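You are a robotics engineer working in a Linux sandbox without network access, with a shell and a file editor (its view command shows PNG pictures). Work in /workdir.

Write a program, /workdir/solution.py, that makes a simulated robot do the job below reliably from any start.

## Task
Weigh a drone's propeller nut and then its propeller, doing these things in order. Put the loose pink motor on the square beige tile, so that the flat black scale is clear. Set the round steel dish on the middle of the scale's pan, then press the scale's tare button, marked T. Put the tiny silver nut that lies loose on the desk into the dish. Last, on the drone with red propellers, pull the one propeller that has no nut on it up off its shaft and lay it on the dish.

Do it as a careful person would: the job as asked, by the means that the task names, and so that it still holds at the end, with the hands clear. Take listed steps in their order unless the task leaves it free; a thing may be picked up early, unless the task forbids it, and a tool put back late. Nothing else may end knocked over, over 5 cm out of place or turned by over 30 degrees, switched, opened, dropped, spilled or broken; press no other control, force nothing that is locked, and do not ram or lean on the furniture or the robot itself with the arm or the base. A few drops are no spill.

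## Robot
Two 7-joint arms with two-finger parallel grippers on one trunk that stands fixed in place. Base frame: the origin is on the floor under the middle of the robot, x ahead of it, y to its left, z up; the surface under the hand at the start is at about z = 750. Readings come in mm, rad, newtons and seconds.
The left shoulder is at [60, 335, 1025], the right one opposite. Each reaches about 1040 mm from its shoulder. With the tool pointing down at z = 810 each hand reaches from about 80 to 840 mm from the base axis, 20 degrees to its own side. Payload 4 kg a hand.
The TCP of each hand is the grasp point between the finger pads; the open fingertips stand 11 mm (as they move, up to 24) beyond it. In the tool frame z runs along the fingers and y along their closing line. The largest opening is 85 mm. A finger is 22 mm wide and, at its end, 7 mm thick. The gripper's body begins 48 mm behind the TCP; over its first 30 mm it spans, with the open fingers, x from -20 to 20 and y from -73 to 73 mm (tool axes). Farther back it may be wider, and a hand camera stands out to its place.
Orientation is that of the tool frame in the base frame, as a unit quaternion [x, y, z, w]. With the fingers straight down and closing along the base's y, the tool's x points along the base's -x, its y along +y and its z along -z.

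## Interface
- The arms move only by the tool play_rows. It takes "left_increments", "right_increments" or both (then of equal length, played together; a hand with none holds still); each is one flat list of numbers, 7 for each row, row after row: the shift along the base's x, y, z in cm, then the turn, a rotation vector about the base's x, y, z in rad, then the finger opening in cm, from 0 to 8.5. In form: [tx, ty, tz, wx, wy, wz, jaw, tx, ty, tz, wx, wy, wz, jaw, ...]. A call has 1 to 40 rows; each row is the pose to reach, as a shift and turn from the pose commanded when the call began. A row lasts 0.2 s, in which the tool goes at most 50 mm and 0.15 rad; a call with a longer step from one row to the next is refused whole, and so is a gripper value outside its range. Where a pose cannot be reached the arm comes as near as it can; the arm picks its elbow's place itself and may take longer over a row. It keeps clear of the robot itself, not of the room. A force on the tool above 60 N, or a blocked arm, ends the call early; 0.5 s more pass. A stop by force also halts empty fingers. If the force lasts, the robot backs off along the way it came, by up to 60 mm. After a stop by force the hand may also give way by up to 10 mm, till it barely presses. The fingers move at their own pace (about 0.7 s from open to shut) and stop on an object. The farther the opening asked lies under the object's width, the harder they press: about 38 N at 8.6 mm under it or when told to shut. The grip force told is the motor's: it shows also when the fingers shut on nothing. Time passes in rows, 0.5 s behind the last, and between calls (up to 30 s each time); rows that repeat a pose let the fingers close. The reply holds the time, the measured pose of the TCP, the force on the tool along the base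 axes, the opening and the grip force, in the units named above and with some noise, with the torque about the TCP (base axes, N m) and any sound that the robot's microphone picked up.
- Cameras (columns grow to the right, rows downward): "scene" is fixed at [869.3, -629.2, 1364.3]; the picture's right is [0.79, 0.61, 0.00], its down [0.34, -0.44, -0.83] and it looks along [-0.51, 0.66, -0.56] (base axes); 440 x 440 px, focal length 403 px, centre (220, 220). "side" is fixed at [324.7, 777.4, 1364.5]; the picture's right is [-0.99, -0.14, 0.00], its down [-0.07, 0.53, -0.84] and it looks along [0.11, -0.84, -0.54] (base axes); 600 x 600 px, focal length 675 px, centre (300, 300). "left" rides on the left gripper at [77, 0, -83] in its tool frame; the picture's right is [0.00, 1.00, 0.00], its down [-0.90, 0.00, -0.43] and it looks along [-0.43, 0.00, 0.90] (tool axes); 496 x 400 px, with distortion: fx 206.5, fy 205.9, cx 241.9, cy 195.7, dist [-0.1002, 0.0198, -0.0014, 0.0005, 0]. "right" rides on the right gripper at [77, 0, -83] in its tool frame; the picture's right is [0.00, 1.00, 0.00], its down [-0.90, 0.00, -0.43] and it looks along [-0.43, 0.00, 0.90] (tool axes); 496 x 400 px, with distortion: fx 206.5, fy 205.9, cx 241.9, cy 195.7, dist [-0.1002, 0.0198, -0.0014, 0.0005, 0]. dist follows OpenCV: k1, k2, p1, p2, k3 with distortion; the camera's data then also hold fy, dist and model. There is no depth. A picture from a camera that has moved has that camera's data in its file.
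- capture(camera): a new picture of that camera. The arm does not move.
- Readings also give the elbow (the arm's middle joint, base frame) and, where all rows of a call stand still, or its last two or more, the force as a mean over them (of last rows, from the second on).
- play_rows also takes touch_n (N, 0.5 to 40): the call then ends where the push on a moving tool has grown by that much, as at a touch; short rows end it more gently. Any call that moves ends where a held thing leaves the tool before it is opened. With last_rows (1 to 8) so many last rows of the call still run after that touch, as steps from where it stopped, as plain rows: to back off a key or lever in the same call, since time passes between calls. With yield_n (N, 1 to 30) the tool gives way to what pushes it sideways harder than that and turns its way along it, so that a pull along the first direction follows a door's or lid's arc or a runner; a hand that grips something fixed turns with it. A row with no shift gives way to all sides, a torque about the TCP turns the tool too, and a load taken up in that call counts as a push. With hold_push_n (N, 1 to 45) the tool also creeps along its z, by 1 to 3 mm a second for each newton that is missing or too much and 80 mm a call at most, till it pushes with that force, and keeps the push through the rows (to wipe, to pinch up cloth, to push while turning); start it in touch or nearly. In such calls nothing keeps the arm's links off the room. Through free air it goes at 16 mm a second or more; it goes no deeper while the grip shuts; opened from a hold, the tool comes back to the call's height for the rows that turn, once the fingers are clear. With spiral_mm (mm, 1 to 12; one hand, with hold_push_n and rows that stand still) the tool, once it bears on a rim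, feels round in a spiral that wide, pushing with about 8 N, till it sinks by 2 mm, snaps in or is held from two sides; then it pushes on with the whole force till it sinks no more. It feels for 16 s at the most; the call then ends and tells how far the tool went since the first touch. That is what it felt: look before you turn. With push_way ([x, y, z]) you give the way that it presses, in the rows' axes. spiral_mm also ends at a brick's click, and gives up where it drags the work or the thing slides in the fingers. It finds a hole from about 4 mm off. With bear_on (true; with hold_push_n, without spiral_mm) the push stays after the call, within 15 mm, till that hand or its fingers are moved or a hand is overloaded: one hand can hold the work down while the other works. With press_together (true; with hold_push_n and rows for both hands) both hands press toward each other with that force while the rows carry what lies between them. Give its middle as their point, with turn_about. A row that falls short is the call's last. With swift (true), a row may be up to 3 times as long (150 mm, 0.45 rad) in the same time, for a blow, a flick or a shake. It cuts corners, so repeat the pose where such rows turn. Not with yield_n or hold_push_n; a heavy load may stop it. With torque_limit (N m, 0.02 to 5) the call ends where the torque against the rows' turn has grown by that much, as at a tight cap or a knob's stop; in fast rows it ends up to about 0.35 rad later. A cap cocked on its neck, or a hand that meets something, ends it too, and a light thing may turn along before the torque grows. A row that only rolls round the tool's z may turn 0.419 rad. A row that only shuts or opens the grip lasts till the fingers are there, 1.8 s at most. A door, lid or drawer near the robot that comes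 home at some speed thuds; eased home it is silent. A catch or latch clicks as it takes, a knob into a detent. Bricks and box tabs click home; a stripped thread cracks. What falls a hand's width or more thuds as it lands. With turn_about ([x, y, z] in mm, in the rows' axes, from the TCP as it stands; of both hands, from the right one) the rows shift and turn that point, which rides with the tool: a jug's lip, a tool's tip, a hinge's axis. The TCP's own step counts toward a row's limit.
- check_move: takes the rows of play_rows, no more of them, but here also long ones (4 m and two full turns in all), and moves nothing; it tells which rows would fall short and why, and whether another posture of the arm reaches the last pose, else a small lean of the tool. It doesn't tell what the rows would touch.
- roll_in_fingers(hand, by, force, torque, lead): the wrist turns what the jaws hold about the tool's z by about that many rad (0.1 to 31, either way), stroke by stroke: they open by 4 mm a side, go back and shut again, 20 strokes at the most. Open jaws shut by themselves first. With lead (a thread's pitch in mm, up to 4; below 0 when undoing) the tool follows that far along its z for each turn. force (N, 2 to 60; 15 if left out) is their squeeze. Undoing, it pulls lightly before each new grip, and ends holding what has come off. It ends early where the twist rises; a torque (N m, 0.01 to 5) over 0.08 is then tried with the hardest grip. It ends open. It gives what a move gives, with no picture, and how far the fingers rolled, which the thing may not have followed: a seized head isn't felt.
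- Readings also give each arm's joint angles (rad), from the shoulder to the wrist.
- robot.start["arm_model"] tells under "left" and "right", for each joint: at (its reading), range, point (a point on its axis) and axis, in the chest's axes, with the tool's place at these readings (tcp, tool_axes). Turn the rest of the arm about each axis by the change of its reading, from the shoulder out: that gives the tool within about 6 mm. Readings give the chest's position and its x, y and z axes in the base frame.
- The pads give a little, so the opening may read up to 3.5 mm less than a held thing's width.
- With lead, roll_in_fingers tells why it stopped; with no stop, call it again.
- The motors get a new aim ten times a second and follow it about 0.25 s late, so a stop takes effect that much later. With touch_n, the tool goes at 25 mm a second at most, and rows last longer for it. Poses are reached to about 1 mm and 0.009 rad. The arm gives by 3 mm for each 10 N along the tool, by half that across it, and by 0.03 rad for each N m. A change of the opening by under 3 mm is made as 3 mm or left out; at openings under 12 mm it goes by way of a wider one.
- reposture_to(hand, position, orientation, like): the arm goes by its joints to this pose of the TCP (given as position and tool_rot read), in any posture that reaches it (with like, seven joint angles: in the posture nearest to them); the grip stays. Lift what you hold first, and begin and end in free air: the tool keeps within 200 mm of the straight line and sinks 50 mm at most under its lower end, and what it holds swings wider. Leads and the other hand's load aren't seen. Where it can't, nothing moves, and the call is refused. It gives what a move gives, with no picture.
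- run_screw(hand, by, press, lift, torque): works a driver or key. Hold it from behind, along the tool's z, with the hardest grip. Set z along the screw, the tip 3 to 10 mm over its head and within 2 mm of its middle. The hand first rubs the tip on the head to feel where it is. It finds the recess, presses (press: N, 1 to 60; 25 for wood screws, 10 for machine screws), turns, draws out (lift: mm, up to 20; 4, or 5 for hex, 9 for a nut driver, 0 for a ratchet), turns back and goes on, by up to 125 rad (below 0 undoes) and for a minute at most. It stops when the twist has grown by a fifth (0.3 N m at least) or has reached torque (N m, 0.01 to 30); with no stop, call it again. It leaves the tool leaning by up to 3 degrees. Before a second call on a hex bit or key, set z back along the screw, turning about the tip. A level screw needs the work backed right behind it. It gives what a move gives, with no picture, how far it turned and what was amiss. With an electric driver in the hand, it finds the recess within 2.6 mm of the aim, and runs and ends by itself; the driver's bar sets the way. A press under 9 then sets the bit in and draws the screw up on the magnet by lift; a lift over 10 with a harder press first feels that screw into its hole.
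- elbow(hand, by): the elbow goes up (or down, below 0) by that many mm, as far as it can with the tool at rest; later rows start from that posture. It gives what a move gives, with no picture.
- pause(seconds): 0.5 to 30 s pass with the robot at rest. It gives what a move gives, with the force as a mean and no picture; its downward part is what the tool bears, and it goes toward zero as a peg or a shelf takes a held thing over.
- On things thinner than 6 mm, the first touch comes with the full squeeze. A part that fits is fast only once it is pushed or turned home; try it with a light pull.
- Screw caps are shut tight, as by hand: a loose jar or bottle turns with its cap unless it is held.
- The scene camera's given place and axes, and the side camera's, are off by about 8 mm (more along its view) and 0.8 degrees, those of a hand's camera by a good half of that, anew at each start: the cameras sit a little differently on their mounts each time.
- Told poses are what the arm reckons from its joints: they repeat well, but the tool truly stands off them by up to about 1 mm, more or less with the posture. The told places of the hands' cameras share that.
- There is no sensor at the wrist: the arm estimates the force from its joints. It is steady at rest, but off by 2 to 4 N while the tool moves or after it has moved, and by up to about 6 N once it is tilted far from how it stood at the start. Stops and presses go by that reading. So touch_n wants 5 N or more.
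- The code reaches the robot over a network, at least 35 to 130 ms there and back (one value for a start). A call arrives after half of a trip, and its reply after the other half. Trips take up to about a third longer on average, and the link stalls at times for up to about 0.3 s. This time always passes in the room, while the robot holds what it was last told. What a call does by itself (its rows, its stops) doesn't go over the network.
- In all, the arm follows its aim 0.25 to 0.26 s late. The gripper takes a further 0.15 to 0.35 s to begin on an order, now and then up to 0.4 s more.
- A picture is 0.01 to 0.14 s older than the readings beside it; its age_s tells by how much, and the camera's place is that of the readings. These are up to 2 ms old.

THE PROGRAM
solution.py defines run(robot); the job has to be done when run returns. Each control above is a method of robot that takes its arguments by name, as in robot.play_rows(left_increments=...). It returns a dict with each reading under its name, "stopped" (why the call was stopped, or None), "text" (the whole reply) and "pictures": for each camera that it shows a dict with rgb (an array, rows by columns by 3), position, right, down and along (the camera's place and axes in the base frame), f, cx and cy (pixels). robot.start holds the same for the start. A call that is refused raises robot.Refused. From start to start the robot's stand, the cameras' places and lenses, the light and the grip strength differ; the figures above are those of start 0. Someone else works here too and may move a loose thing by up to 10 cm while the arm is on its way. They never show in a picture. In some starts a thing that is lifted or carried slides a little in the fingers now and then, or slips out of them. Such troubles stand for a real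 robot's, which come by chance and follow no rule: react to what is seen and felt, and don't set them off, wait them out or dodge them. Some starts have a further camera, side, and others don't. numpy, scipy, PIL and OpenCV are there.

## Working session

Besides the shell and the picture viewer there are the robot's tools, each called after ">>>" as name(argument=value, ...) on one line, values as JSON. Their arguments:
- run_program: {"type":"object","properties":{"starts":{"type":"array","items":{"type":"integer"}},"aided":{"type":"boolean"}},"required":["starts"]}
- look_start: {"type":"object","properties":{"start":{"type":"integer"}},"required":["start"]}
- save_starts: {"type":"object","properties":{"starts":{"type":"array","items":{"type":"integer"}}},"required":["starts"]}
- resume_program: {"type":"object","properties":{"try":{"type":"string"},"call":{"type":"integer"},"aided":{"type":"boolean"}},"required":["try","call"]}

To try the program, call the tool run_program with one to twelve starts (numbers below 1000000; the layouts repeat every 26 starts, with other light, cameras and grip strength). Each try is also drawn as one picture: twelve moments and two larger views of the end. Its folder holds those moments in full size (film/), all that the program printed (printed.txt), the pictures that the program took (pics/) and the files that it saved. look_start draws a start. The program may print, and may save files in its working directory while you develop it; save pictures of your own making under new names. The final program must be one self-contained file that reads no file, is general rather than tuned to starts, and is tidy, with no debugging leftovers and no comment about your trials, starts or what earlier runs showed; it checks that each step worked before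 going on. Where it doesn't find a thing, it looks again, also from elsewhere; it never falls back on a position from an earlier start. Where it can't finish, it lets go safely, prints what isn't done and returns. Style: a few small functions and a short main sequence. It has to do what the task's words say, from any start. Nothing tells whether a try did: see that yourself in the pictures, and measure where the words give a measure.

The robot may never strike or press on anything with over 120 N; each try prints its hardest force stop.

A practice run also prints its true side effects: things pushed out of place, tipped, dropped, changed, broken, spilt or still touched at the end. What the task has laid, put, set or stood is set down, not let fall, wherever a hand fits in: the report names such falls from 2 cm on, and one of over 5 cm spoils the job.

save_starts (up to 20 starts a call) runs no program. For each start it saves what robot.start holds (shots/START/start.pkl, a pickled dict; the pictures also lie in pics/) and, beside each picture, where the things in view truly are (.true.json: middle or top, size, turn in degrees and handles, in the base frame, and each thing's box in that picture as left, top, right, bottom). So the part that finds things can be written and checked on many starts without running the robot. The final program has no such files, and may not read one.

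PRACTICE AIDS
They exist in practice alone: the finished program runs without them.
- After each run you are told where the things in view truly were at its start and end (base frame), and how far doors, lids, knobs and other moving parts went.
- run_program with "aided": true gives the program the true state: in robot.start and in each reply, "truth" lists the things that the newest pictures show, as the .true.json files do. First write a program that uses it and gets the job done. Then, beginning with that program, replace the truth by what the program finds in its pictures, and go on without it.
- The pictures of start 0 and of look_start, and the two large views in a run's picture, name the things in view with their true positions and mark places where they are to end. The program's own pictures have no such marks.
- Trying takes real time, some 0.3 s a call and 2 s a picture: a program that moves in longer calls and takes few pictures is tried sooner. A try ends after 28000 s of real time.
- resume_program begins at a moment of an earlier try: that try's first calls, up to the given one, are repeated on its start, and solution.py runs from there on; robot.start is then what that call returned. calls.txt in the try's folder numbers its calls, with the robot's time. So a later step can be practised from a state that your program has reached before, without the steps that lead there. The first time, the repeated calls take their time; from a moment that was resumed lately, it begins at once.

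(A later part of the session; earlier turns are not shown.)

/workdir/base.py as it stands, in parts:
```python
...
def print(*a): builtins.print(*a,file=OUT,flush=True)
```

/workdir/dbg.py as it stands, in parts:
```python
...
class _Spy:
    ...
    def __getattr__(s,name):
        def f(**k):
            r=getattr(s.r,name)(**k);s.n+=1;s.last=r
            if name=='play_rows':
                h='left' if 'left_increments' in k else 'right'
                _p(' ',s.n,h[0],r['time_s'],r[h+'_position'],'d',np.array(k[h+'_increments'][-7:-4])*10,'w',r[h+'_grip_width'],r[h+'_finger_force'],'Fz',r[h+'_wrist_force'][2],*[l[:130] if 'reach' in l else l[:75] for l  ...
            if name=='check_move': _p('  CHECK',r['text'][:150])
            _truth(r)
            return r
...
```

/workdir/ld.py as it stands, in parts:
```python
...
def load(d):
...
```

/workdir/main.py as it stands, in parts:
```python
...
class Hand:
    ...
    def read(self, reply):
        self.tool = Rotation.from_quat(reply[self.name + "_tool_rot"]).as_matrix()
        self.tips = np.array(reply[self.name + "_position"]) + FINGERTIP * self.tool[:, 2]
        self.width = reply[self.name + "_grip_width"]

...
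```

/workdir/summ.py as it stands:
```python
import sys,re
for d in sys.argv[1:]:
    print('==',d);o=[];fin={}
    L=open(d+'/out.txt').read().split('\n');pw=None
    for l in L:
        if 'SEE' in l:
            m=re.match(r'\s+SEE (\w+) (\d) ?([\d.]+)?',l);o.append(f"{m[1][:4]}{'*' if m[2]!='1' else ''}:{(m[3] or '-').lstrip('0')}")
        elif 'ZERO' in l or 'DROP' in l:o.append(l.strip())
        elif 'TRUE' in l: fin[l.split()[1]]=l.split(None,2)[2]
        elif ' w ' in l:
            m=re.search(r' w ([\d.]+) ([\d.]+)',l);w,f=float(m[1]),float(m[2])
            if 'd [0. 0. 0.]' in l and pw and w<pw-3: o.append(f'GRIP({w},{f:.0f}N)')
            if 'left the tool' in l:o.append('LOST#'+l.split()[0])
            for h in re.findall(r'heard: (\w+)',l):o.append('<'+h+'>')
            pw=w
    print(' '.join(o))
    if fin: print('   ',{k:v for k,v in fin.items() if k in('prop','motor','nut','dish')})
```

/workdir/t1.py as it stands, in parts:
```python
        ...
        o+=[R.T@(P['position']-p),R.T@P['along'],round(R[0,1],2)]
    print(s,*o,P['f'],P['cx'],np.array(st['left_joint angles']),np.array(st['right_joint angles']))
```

```bash
cd /workdir && python summ.py runs/024_*; for f in runs/024_*/out.txt; do echo $f; grep -h "CHECK\|out of reach\|STAGED\|TRUE motor\|TRUE dish" $f | cut -c1-200 | uniq -c; done
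```

```text
== runs/024_start26
scal*:.79 scal:.87 moto*:1.00 moto:1.02 GRIP(28.9,35N) tile*:.78 tile:.85 moto*:.85 moto:1.02 moto:.95 GRIP(28.9,35N) tile:.85 moto:1.02 moto:.97 GRIP(28.9,35N) tile*:.77 tile:.85 moto*:1.04 moto:1.04 moto:.98 GRIP(28.9,35N) tile:.86 moto:1.01 moto:1.01 GRIP(28.9,35N) tile*:.77 tile:.85 moto*:.98 moto:1.00 moto:.93 GRIP(28.3,35N) tile:.86 moto:.90 dish*:.93 dish:.98 GRIP(6.0,34N) scal*:.84 scal:.92 dish*:.90 dish:.96 dish:.66 GRIP(6.4,35N) scal:.89 dish:.99 dish:.99 GRIP(5.6,34N) scal*:.91 scal:.97 dish*:.97 dish:.98 dish:.72 GRIP(5.6,34N) scal:.88 dish:.99
    {'motor': '[757.0, -7.0, 762.0] 120.0 0', 'dish': '[397.0, 53.0, 780.0] -87.0 0', 'nut': '[410.0, -100.0, 754.0] -90.0 0'}
== runs/024_start28
scal*:.95 scal:1.01 moto*:.98 moto:1.03 GRIP(28.9,23N) LOST#28 tile*:.85 tile:.86 moto*:1.01 moto:1.03 moto:.89 GRIP(28.6,24N) LOST#60 tile:.86 moto:1.03 GRIP(28.9,23N) tile:.84 moto:1.03 moto:1.04 GRIP(28.9,23N) tile*:.80 tile:.82 moto*:.82 moto:1.05 moto:1.02 GRIP(28.6,24N) tile:.86 moto:1.04 moto:1.04 GRIP(27.9,24N) tile*:.83 tile:.86 moto*:.96 moto:1.07 moto:1.05 GRIP(27.9,24N) tile:.80 moto:1.04 dish*:.97 dish:.98 GRIP(6.1,23N) scal*:.99 scal:1.10 dish*:.95 dish:.95 dish:.75 GRIP(6.1,23N) scal:.96 dish:.99 dish:.98 GRIP(6.1,23N) scal*:1.00 scal:1.17 dish*:.97 dish:.98 dish:.76 GRIP(6.1,22N) scal:1.00 dish:.99
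    {'motor': '[743.0, 45.0, 762.0] -135.0 0', 'dish': '[399.0, 103.0, 780.0] -88.0 0', 'nut': '[410.0, -50.0, 754.0] -90.0 0'}
runs/024_start26/out.txt
      1       TRUE motor [390.0, 50.0, 774.0] -90.0 0
      1       TRUE dish [380.0, 240.0, 762.0] -90.0 0
      1       TRUE motor [389.0, 49.0, 789.0] -90.0 0
      1       TRUE motor [318.0, 74.0, 788.0] 120.0 0
      1       TRUE motor [318.0, 74.0, 774.0] 120.0 0
      1 STAGED (-88, 20)
      1   CHECK left hand would fall short: row 4 (row 4: joint 4 at its end (1 is at the shoulder); short by 31.0 mm and 0.087 rad; another posture of the arm reache
      2   CHECK every row is in reach
      1       TRUE motor [318.0, 74.0, 788.0] 120.0 0
      1       TRUE motor [741.0, -12.0, 788.0] -90.0 0
      1       TRUE motor [742.0, -12.0, 762.0] -90.0 0
      1       TRUE motor [742.0, -11.0, 762.0] -89.0 1
      1       TRUE motor [742.0, -11.0, 762.0] -89.0 0
      1       TRUE motor [743.0, -11.0, 789.0] -89.0 1
      1       TRUE motor [340.0, 122.0, 788.0] 121.0 0
      1       TRUE motor [340.0, 121.0, 774.0] 121.0 0
      1 STAGED (-65, 68)
      1   CHECK left hand would fall short: row 3, 4 (row 3: joint 4 at its end (1 is at the shoulder); short by 23.0 mm and 0.07 rad; no clear posture reaches the la
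      2   CHECK every row is in reach
      1       TRUE motor [340.0, 122.0, 774.0] 121.0 0
      1       TRUE motor [340.0, 122.0, 788.0] 122.0 1
      1       TRUE motor [742.0, -11.0, 787.0] -88.0 2
      1       TRUE motor [743.0, -11.0, 762.0] -90.0 2
      1       TRUE motor [743.0, -11.0, 762.0] -90.0 1
      1       TRUE motor [742.0, -11.0, 762.0] -89.0 0
      1       TRUE motor [742.0, -11.0, 762.0] -90.0 0
      1       TRUE motor [742.0, -12.0, 788.0] -90.0 0
      1       TRUE motor [385.0, 122.0, 788.0] 121.0 0
      1       TRUE motor [385.0, 121.0, 774.0] 121.0 0
      1       TRUE motor [386.0, 121.0, 774.0] 121.0 0
      1 STAGED (-20, 68)
      3   CHECK every row is in reach
      1       TRUE motor [386.0, 122.0, 774.0] 121.0 0
      1       TRUE motor [387.0, 122.0, 790.0] 120.0 0
      1       TRUE motor [756.0, -7.0, 788.0] 120.0 1
      1       TRUE motor [757.0, -7.0, 762.0] 121.0 0
      1       TRUE motor [757.0, -7.0, 762.0] 120.0 0
      1       TRUE dish [380.0, 241.0, 762.0] -90.0 1
      1       TRUE dish [380.0, 242.0, 803.0] -89.0 4
      1       TRUE dish [285.0, 252.0, 804.0] -89.0 4
      1       TRUE dish [285.0, 252.0, 763.0] -89.0 2
      1       TRUE dish [286.0, 252.0, 763.0] -89.0 1
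      1       TRUE dish [286.0, 251.0, 762.0] -89.0 0
      1 STAGED (-95, 10)
      1   CHECK left hand would fall short: row 1 (row 1: joint 4 at its end (1 is at the shoulder); short by 12.0 mm and 0.035 rad; another posture of the arm reache
      2   CHECK every row is in reach
      1       TRUE dish [288.0, 251.0, 762.0] -88.0 1
      1       TRUE dish [288.0, 251.0, 805.0] -88.0 4
      1       TRUE dish [401.0, 51.0, 806.0] -88.0 4
      1       TRUE dish [402.0, 51.0, 781.0] -88.0 3
      1       TRUE dish [402.0, 51.0, 781.0] -88.0 2
      1       TRUE dish [401.0, 51.0, 780.0] -88.0 0
      1       TRUE dish [402.0, 51.0, 780.0] -88.0 1
      1       TRUE dish [401.0, 52.0, 803.0] -88.0 4
      1       TRUE dish [340.0, 332.0, 804.0] -88.0 4
      1       TRUE dish [341.0, 332.0, 763.0] -88.0 3
      1       TRUE dish [341.0, 332.0, 763.0] -88.0 2
      1       TRUE dish [341.0, 331.0, 762.0] -87.0 0
      1 STAGED (-40, 90)
      3   CHECK every row is in reach
      1       TRUE dish [341.0, 332.0, 762.0] -87.0 1
      1       TRUE dish [342.0, 333.0, 804.0] -87.0 4
      1       TRUE dish [397.0, 53.0, 803.0] -87.0 5
      1       TRUE dish [397.0, 53.0, 781.0] -87.0 2
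      1       TRUE dish [397.0, 53.0, 780.0] -87.0 1
      1       TRUE dish [397.0, 53.0, 780.0] -87.0 0
runs/024_start28/out.txt
      1       TRUE motor [390.0, 100.0, 774.0] -90.0 0
      1       TRUE dish [380.0, 290.0, 762.0] -90.0 0
      1       TRUE motor [389.0, 99.0, 774.0] -90.0 0
      1       TRUE motor [390.0, 100.0, 788.0] -90.0 1
      1       TRUE motor [351.0, 99.0, 774.0] -151.0 0
      1 STAGED (-88, 20)
      3   CHECK every row is in reach
      1       TRUE motor [350.0, 98.0, 774.0] -146.0 0
      1       TRUE motor [350.0, 98.0, 788.0] -146.0 0
      1       TRUE motor [469.0, 80.0, 774.0] -126.0 0
      1   CHECK every row is in reach
      1   CHECK left hand would fall short: row 10, 11, 12, 13, 14, 15, 16, 17, 18, 19, 20, 21 (row 10: joint 6, 7 at its end (1 is at the shoulder); short by 3.0 mm 
      1   CHECK left hand would fall short: row 10, 11, 12, 13, 14, 15, 16 (row 10: joint 7 at its end (1 is at the shoulder); short by 4.0 mm and 0.052 rad; another 
      1       TRUE motor [469.0, 79.0, 774.0] -126.0 0
      1       TRUE motor [469.0, 79.0, 788.0] -126.0 0
      1       TRUE motor [743.0, 44.0, 788.0] -126.0 0
      1       TRUE motor [744.0, 44.0, 762.0] -127.0 0
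      1       TRUE motor [743.0, 43.0, 788.0] -128.0 1
      1       TRUE motor [341.0, 168.0, 787.0] 79.0 2
      1       TRUE motor [340.0, 167.0, 774.0] 79.0 2
      1       TRUE motor [340.0, 167.0, 774.0] 79.0 1
      1       TRUE motor [340.0, 167.0, 774.0] 79.0 0
      1 STAGED (-65, 68)
      1   CHECK left hand would fall short: row 2, 3, 4 (row 2: joint 4 at its end (1 is at the shoulder); short by 10.0 mm and 0.035 rad; no clear posture reaches th
      2   CHECK every row is in reach
      1       TRUE motor [340.0, 167.0, 790.0] 78.0 0
      1       TRUE motor [743.0, 43.0, 780.0] -133.0 5
      1       TRUE motor [743.0, 43.0, 762.0] -133.0 4
      1       TRUE motor [742.0, 44.0, 762.0] -134.0 1
      1       TRUE motor [742.0, 44.0, 762.0] -134.0 0
      1       TRUE motor [742.0, 44.0, 789.0] -135.0 0
      1       TRUE motor [385.0, 166.0, 785.0] 75.0 2
      1       TRUE motor [384.0, 166.0, 774.0] 76.0 2
      1       TRUE motor [385.0, 166.0, 774.0] 75.0 0
      1 STAGED (-20, 68)
      1   CHECK left hand would fall short: row 3, 4 (row 3: joint 4 at its end (1 is at the shoulder); short by 11.0 mm and 0.035 rad; no clear posture reaches the l
      2   CHECK every row is in reach
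      1       TRUE motor [385.0, 166.0, 775.0] 76.0 0
      1       TRUE motor [385.0, 166.0, 788.0] 76.0 0
      1       TRUE motor [743.0, 44.0, 789.0] -134.0 0
      1       TRUE motor [743.0, 44.0, 762.0] -135.0 0
      1       TRUE motor [743.0, 44.0, 762.0] -136.0 1
      1       TRUE motor [743.0, 45.0, 762.0] -135.0 0
      1       TRUE dish [380.0, 290.0, 762.0] -90.0 1
      1       TRUE dish [380.0, 291.0, 804.0] -90.0 4
      1       TRUE dish [285.0, 302.0, 805.0] -90.0 4
      1       TRUE dish [285.0, 301.0, 763.0] -90.0 2
      1       TRUE dish [285.0, 302.0, 762.0] -90.0 1
      1       TRUE dish [285.0, 302.0, 762.0] -90.0 0
      1 STAGED (-95, 10)
      1   224 l 487.9 [218.5, 324.6, 921.7] d [  0.4  -0.3 -70.3] w 85.3 0.1 Fz 0.2 left hand out of reach, approached as far as the arm can: row 2 (row 2: joint 4 at its end (1 is at the shoulder); short by 
      3   CHECK every row is in reach
      1       TRUE dish [285.0, 302.0, 762.0] -90.0 1
      1       TRUE dish [285.0, 303.0, 805.0] -90.0 4
      1       TRUE dish [399.0, 103.0, 805.0] -90.0 4
      1       TRUE dish [399.0, 104.0, 781.0] -90.0 2
      1       TRUE dish [400.0, 103.0, 780.0] -90.0 1
      1       TRUE dish [399.0, 103.0, 780.0] -89.0 0
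      1       TRUE dish [399.0, 105.0, 780.0] -89.0 1
      1       TRUE dish [399.0, 105.0, 804.0] -89.0 4
      1       TRUE dish [339.0, 382.0, 805.0] -89.0 4
      1       TRUE dish [340.0, 383.0, 763.0] -89.0 3
      1       TRUE dish [340.0, 382.0, 762.0] -89.0 1
      1       TRUE dish [340.0, 382.0, 762.0] -88.0 0
      1 STAGED (-40, 90)
      3   CHECK every row is in reach
      1       TRUE dish [340.0, 383.0, 762.0] -88.0 1
      1       TRUE dish [340.0, 384.0, 804.0] -89.0 4
      1       TRUE dish [398.0, 103.0, 805.0] -89.0 5
      1       TRUE dish [399.0, 104.0, 781.0] -89.0 2
      1       TRUE dish [400.0, 104.0, 780.0] -89.0 1
      1       TRUE dish [399.0, 103.0, 780.0] -88.0 0
```

```bash
cd /workdir && grep -v "TRUE tile" runs/024_start28/out.txt | sed -n 38,130p | cut -c1-190; head -c 1500 runs/024_start28/calls.txt
```

```text
      TRUE motor [390.0, 100.0, 788.0] -90.0 1
  28 l 66.0 [354.0, 112.1, 815.4] d [-68.5  19.   -0. ] w 17.7 0.0 Fz 0.6 stopped in row 11 (left hand): the held thing left the tool; the commanded 
      TRUE motor [351.0, 99.0, 774.0] -151.0 0
  29 l 67.7 [354.0, 111.9, 815.4] d [0. 0. 0.] w 48.3 0.1 Fz 0.6
  30 l 69.3 [353.8, 112.6, 875.9] d [ 0.  0. 60.] w 48.3 0.0 Fz -1.5
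STAGED (-88, 20)
  31 l 70.4 [353.8, 112.2, 970.4] d [ 0.   0.  95.3] w 48.3 0.1 Fz 0.3
  32 l 73.5 [476.5, 150.1, 1013.3] d [122.4  37.8  42.8] w 85.3 0.1 Fz 1.1
  look 8 [ 427.   146.8 1110.8]
  34 l 75.8 [423.9, 265.8, 982.4] d [-51.8 116.2 -30.7] w 85.3 0.0 Fz -0.7
  look 9 [ 351.3  238.3 1059.5]
  36 l 81.0 [570.4, 157.0, 1061.9] d [ 145.5 -109.6   78.8] w 85.3 0.0 Fz 1.7
  look 10 [ 592.6  109.5 1157.9]
  38 l 84.3 [394.5, 196.5, 972.5] d [-175.8   39.9  -88.7] w 85.3 0.1 Fz 0.5
  look 11 [ 415.4  124.4 1052.1]
  40 l 86.6 [639.4, 64.0, 991.4] d [ 244.9 -132.6   18.7] w 85.3 0.1 Fz -0.4
  look 12 [ 665.2   57.6 1097.5]
  42 l 89.1 [365.5, 171.5, 983.2] d [-273.3  107.4   -7.8] w 85.3 0.1 Fz 0.3
  look 13 [ 420.6  154.4 1076.1]
  SEE tile 6 0.85 [750.  40. 756.] 0  | 0.31 [306. 172. 756.] 0  | 0.35 [398. 312. 756.] 0  | 0.26 [304. 210. 756.] 0 
  44 l 92.7 [610.3, 49.5, 981.7] d [ 244.1 -121.6   -2.4] w 85.3 0.2 Fz -1.4
  45 l 93.9 [609.2, 49.9, 971.0] d [ -0.7   0.4 -10.5] w 85.3 0.0 Fz -0.3
  look 14 [ 634.8   43.9 1077.1]
  SEE tile 1 0.86 [749.  39. 756.] 0 
  SEE motor 6 1.01 [354.  91. 789.] 0  | 0.33 [547.  26. 771.] 0  | 0.39 [502. 329. 789.] 0  | 0.27 [253. 135. 789.] 0 
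  47 l 103.3 [286.4, 114.9, 974.1] d [-322.2   65.     2.9] w 85.3 0.0 Fz 0.4
  48 l 106.2 [287.4, 114.9, 918.5] d [  0.6   0.  -55.6] w 85.3 0.1 Fz 0.3
  look 15 [ 350.1   95.1 1005.8]
  SEE motor 1 1.03 [354.5  91.  777. ] 0  | 0.34 [250.5 106.  789. ] 0  | 0.30 [250.   32.5 777. ] 0  | 0.20 [247. 176. 771.] 0 
  CHECK every row is in reach
  CHECK every row is in reach
  CHECK every row is in reach
  53 l 111.6 [344.5, 95.3, 915.6] d [ 56.5 -20.   -2.7] w 48.3 0.1 Fz -0.3
  54 l 116.5 [343.7, 94.0, 825.2] d [ -0.6  -0.4 -90.4] w 48.3 0.0 Fz 0.1
  look 16 [369.5  88.1 931.3]
  SEE motor 1 0.89 [354.   91.5 789. ] 0 
  56 l 122.4 [343.5, 94.9, 791.9] d [  0.2   0.9 -62. ] w 48.3 0.0 Fz 1.5 stopped in row 25 (left hand): the force on the tool changed by as much as 
  57 l 123.2 [343.0, 95.0, 800.5] d [-0.  0.  9.] w 48.3 0.0 Fz -1.2
  58 l 125.2 [343.0, 94.9, 800.7] d [0. 0. 0.] w 28.6 23.5 Fz -1.2
      TRUE motor [350.0, 98.0, 774.0] -146.0 0
  59 l 126.4 [343.6, 95.0, 815.1] d [-0.1 -0.  14.5] w 28.6 23.4 Fz -0.9
      TRUE motor [350.0, 98.0, 788.0] -146.0 0
  60 l 127.8 [461.8, 80.0, 815.3] d [394.8 -52.1   0.1] w 17.7 0.4 Fz 0.3 stopped in row 5 (left hand): the held thing left the tool; the commanded p
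      TRUE motor [469.0, 80.0, 774.0] -126.0 0
  61 l 129.5 [461.7, 79.6, 815.3] d [0. 0. 0.] w 48.3 0.1 Fz -0.4
  62 l 131.2 [461.7, 80.2, 875.8] d [ 0.  0. 60.] w 48.3 0.0 Fz -1.1
  63 l 132.4 [461.7, 80.1, 971.2] d [ 0.   0.  95.4] w 85.3 0.1 Fz -1.0
  64 l 134.0 [609.4, 48.8, 970.5] d [146.9 -31.2  -0. ] w 85.3 0.0 Fz -0.9
  look 17 [ 635.    42.8 1076.6]
  SEE tile 1 0.86 [750.  39. 756.] 0 
  66 l 136.1 [404.7, 100.9, 974.2] d [-203.9   51.3    3.4] w 85.3 0.1 Fz 0.9
  67 l 139.1 [405.7, 99.6, 918.1] d [  0.8  -0.8 -55.7] w 85.3 0.1 Fz 1.7
  look 18 [ 468.3   80.4 1005.6]
  SEE motor 1 1.03 [475.9  74.7 789. ] 0  | 0.28 [538.9  24.7 771. ] 0  | 0.27 [410.9 167.2 789. ] 0 
  CHECK every row is in reach
  CHECK left hand would fall short: row 10, 11, 12, 13, 14, 15, 16, 17, 18, 19, 20, 21 (row 10: joint 6, 7 at its end (1 is at the shoulder); short by 3.0 mm 
  CHECK left hand would fall short: row 10, 11, 12, 13, 14, 15, 16 (row 10: joint 7 at its end (1 is at the shoulder); short by 4.0 mm and 0.052 rad; another 
  72 l 144.7 [464.9, 78.1, 915.9] d [ 59.6 -21.1  -2.7] w 48.3 0.1 Fz -0.9
  73 l 149.0 [465.8, 79.5, 824.9] d [  0.4   0.4 -90.7] w 48.3 0.1 Fz -0.4
  74 l 154.6 [465.7, 78.0, 791.6] d [ -0.5  -1.  -61.7] w 48.3 0.1 Fz 0.2 stopped in row 25 (left hand): the force on the tool changed by as much as 
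  75 l 155.4 [465.3, 77.7, 800.9] d [0.  0.1 9. ] w 48.3 0.0 Fz -0.6
  76 l 157.9 [465.4, 77.8, 801.1] d [0. 0. 0.] w 28.9 23.3 Fz -0.6
      TRUE motor [469.0, 79.0, 774.0] -126.0 0
  77 l 159.0 [465.6, 77.5, 814.8] d [-0.  -0.2 14.1] w 28.9 23.7 Fz -1.7
      TRUE motor [469.0, 79.0, 788.0] -126.0 0
  78 l 162.2 [738.7, 43.4, 815.2] d [273.8 -34.6   0.4] w 28.9 23.2 Fz -0.9
      TRUE motor [743.0, 44.0, 788.0] -126.0 0
  79 l 167.3 [739.7, 43.1, 789.3] d [  0.    0.  -49.1] w 28.9 24.4 Fz 0.5 stopped in row 22 (left hand): the force on the tool changed by as much as 
      TRUE motor [744.0, 44.0, 762.0] -127.0 0
  80 l 169.0 [739.5, 43.1, 789.3] d [ -1.    0.3 -23.2] w 28.9 23.0 Fz 0.3 stopped in row 6 (left hand): the force on the tool changed by as much as w
  81 l 170.8 [739.4, 43.5, 788.9] d [0. 0. 0.] w 48.3 0.0 Fz -1.5
  82 l 172.3 [739.5, 43.6, 849.0] d [ 0.  0. 60.] w 48.3 0.1 Fz -1.7
  83 l 173.7 [739.2, 43.9, 970.6] d [  0.    0.  122.2] w 85.3 0.0 Fz -1.2
  84 l 175.2 [609.4, 48.2, 971.4] d [-129.6    5.     0.6] w 85.3 0.0 Fz 0.6
  look 19 [ 634.7   42.3 1077.6]
  SEE tile 1 0.84 [749.  39. 756.] 0 
  86 l 176.7 [721.4, 50.2, 970.7] d [111.5   1.1  -0. ] w 85.3 0.0 Fz -0.5
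  look 20 [ 747.    44.3 1076.8]
  SEE motor 1 1.03 [749.8  38.4 771. ] 0  | 0.25 [784.3  69.4 771. ] 0  | 0.25 [782.8   6.4 777. ] 0 
  88 l 179.9 [721.4, 48.1, 972.4] d [ 0.  -1.9  0.5] w 85.3 0.1 Fz 0.1
  look 21 [ 746.7   41.9 1078.6]
  SEE motor 1 1.04 [749.8  38.9 777. ] 0  | 0.26 [715.3  73.4 771. ] 0  | 0.31 [640.8  23.4 771. ] 0 
  90 l 183.7 [738.8, 42.5, 972.3] d [17.8 -5.3 -0. ] w 48.3 0.1 Fz -0.5
  91 l 190.3 [739.4, 43.2, 824.8] d [   0.4    0.3 -147.1] w 48.3 0.0 Fz 0.0
  92 l 197.9 [740.0, 42.6, 779.9] d [ -0.2  -0.4 -61.6] w 48.3 0.1 Fz 0.0 stopped in row 35 (left hand): the force on the tool changed by as much as 
  93 l 198.6 [739.4, 42.3, 788.5] d [ 0.1 -0.   9.1] w 48.3 0.0 Fz -0.5
  94 l 200.7 [739.6, 42.4, 788.6] d [0. 0. 0.] w 28.9 23.2 Fz 0.0
  95 l 202.4 [738.8, 41.9, 815.1] d [-0.   0.2 26.6] w 28.9 22.9 Fz -1.7
      TRUE motor [743.0, 43.0, 788.0] -128.0 1
  96 l 207.6 [344.3, 171.1, 815.4] d [-395.7  128.1    0.1] w 28.6 23.4 Fz 1.0
      TRUE motor [341.0, 168.0, 787.0] 79.0 2
  97 l 210.5 [343.8, 170.9, 802.2] d [  0.    0.  -49.2] w 28.6 23.2 Fz 3.9 stopped in row 12 (left hand): the force on the tool changed by as much as 
      TRUE motor [340.0, 167.0, 774.0] 79.0 2
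1 4.1 s play_rows
2 6.2 s play_rows
3 7.0 s play_rows
4 8.3 s play_rows
5 8.3 s capture
6 10.5 s play_rows
7 10.6 s capture
8 13.2 s play_rows
9 13.2 s capture
10 16.0 s play_rows
11 16.0 s capture
12 18.2 s play_rows
13 18.2 s capture
14 20.6 s play_rows
15 20.6 s capture
16 25.0 s play_rows
17 28.6 s play_rows
18 28.6 s capture
19 40.4 s play_rows
20 43.7 s play_rows
21 43.8 s capture
22 49.4 s play_rows
23 53.7 s play_rows
24 59.2 s play_rows
25 60.0 s play_rows
26 62.2 s play_rows
27 63.4 s play_rows
28 66.0 s play_rows
29 67.7 s play_rows
30 69.3 s play_rows
31 70.4 s play_rows
32 73.5 s play_rows
33 73.6 s capture
34 75.8 s play_rows
35 75.8 s capture
36 81.0 s play_rows
37 81.0 s capture
38 84.3 s play_rows
39 84.4 s capture
40 86.6 s play_rows
41 86.8 s capture
42 89.1 s play_rows
43 89.2 s capture
44 92.7 s play_rows
45 93.9 s play_rows
46 93.9 s capture
47 103.3 s play_rows
48 106.2 s play_rows
49 106.3 s capture
50 108.3 s check_move
51 108.4 s check_move
52 108.5 s check_move
53 111.6 s play_rows
54 116.5 s play_rows
55 116.5 s capture
56 122.4 s play_rows
57 123.2 s play_rows
58 125.2 s play_rows
59 126.4 s play_rows
60 127.8 s play_rows
61 129.5 s play_rows
62 131.2 s play_rows
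63 132.4 s play_rows
64 134.0 s play_rows
65 134.0 s capture
66 136.1 s play_rows
67 139.1 s play_rows
68 139.1 s capture
69 141.3 s check_move
70 141.3 s check_move
71 141.4 s check_move
72 144.7 s play_rows
73 149.0 s play_rows
74 154.6 s play_rows
75 155.4 s play_rows
76 157.9 s play_r
```

View /workdir/runs/024_start28/film.png

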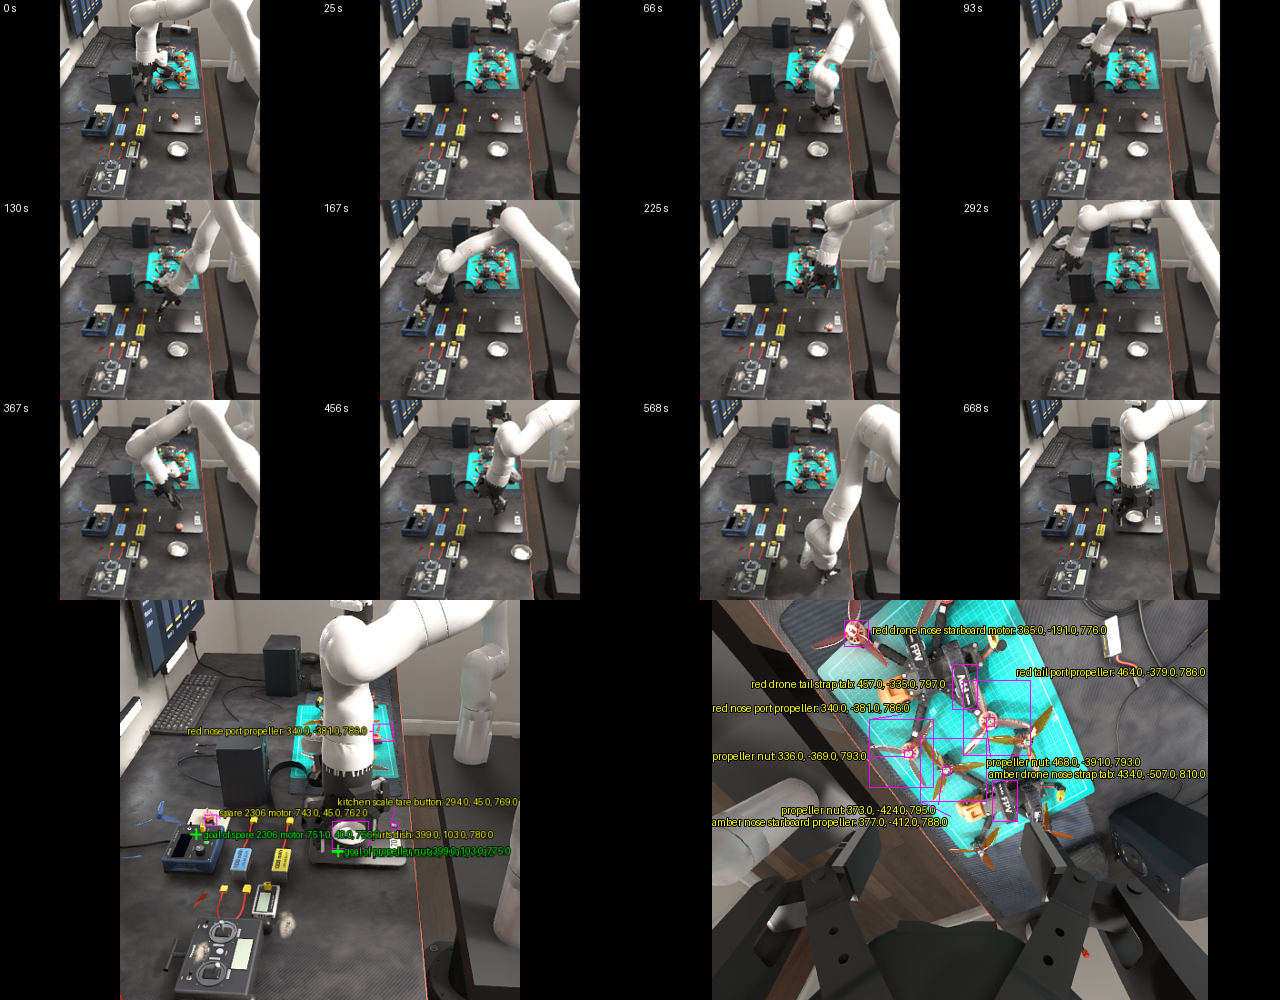

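```bash
cd /workdir && python - <<'EOF'
import pickle,numpy as np
from scipy.spatial.transform import Rotation as R
np.set_printoptions(precision=2,suppress=True,linewidth=200)
for i in range(0,30,2):
    s=pickle.load(open(f'shots/{i}/start.pkl','rb'))
    o=[]
    for h in 'left','right':
        T=R.from_quat(s[h+'_tool_rot']).as_matrix()@np.diag([-1,1,-1])
        o+=[np.round(s[h+'_position']),np.round(R.from_matrix(T).as_euler('ZYX',degrees=True)),np.array(s[h+'_joint angles'])]
    print(i,*o)
d=open('dbg.py').read()
d=d.replace("'Fz',r[h+'_wrist_force'][2],","'Fz',r[h+'_wrist_force'][2],'J',np.array(r[h+'_joint angles']),'E',np.array(r[h+'_elbow']).round(),")
open('dbg.py','w').write(d)
EOF
cat main.py dbg.py > solution.py
```

```text
0 [ 421.  186. 1082.] [0. 0. 0.] [-0.03  0.22 -0.52  1.52  0.11  1.43  2.65] [ 411. -206. 1078.] [ 0. -0.  0.] [-0.56  0.37 -1.27  1.57  0.36  1.46  2.42]
2 [ 494.  226. 1008.] [0. 0. 0.] [-0.33  0.5  -0.87  1.51  0.39  1.31  2.55] [ 516. -170.  997.] [0. 0. 0.] [-0.13  0.57 -0.79  1.41  0.41  1.32  2.46]
4 [ 445.  114. 1064.] [-0. -0. -0.] [ 0.03  0.41 -0.73  1.4   0.27  1.44  2.39] [ 467. -278. 1077.] [ 0.  0. -0.] [-0.68  0.55 -1.36  1.45  0.54  1.56  2.49]
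6 [ 438.  142. 1065.] [-0. -0.  0.] [ 0.07  0.32 -0.54  1.47  0.16  1.4   2.53] [ 530. -335. 1010.] [ 0. -0.  0.] [-0.65  0.68 -1.18  1.43  0.63  1.45  2.62]
8 [506. 198. 984.] [0. 0. 0.] [-0.26  0.58 -0.9   1.5   0.46  1.28  2.45] [ 518. -165.  975.] [0. 0. 0.] [-0.09  0.59 -0.73  1.45  0.4   1.26  2.47]
10 [ 516.  171. 1003.] [-0.  0.  0.] [-0.04  0.52 -0.61  1.4   0.3   1.31  2.56] [ 533. -326. 1002.] [0. 0. 0.] [-0.56  0.61 -0.99  1.43  0.52  1.37  2.69]
12 [501. 212. 998.] [0. 0. 0.] [-0.15  0.46 -0.62  1.51  0.28  1.26  2.63] [ 457. -294. 1036.] [-0.  0.  0.] [-0.77  0.66 -1.5   1.6   0.66  1.51  2.38]
14 [560. 283. 982.] [ 0. -0.  0.] [-0.35  0.63 -0.79  1.37  0.45  1.32  2.69] [ 522. -153. 1029.] [0. 0. 0.] [-0.    0.54 -0.64  1.3   0.31  1.41  2.52]
16 [ 522.  151. 1020.] [0. 0. 0.] [-0.03  0.56 -0.69  1.31  0.35  1.39  2.5 ] [ 480. -254. 1041.] [0. 0. 0.] [-0.57  0.58 -1.26  1.5   0.55  1.46  2.44]
18 [ 448.  104. 1072.] [-0.  0.  0.] [ 0.23  0.37 -0.44  1.36  0.15  1.45  2.48] [ 499. -215. 1030.] [-0. -0.  0.] [-0.38  0.58 -1.08  1.44  0.51  1.43  2.44]
20 [ 487.  242. 1002.] [0. 0. 0.] [-0.19  0.4  -0.56  1.57  0.22  1.23  2.73] [ 510. -188. 1035.] [0. 0. 0.] [-0.21  0.55 -0.89  1.36  0.42  1.42  2.48]
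22 [ 526.  300. 1044.] [ 0. -0.  0.] [-0.5   0.55 -0.97  1.36  0.45  1.46  2.69] [ 434. -151. 1076.] [0. 0. 0.] [-0.08  0.33 -0.73  1.45  0.22  1.44  2.48]
24 [ 508.  192. 1005.] [0. 0. 0.] [-0.06  0.47 -0.55  1.45  0.25  1.29  2.62] [ 444. -122. 1036.] [0. 0. 0.] [ 0.06  0.39 -0.63  1.49  0.23  1.34  2.43]
26 [ 421.  185. 1075.] [0. 0. 0.] [-0.34  0.32 -0.99  1.53  0.27  1.43  2.48] [ 483. -249. 1060.] [-0.  0.  0.] [-0.55  0.58 -1.28  1.44  0.55  1.53  2.44]
28 [504. 203. 988.] [ 0. -0.  0.] [-0.2   0.52 -0.74  1.51  0.36  1.25  2.55] [ 493. -229. 1057.] [ 0. -0.  0.] [-0.45  0.56 -1.18  1.41  0.52  1.5   2.45]
```

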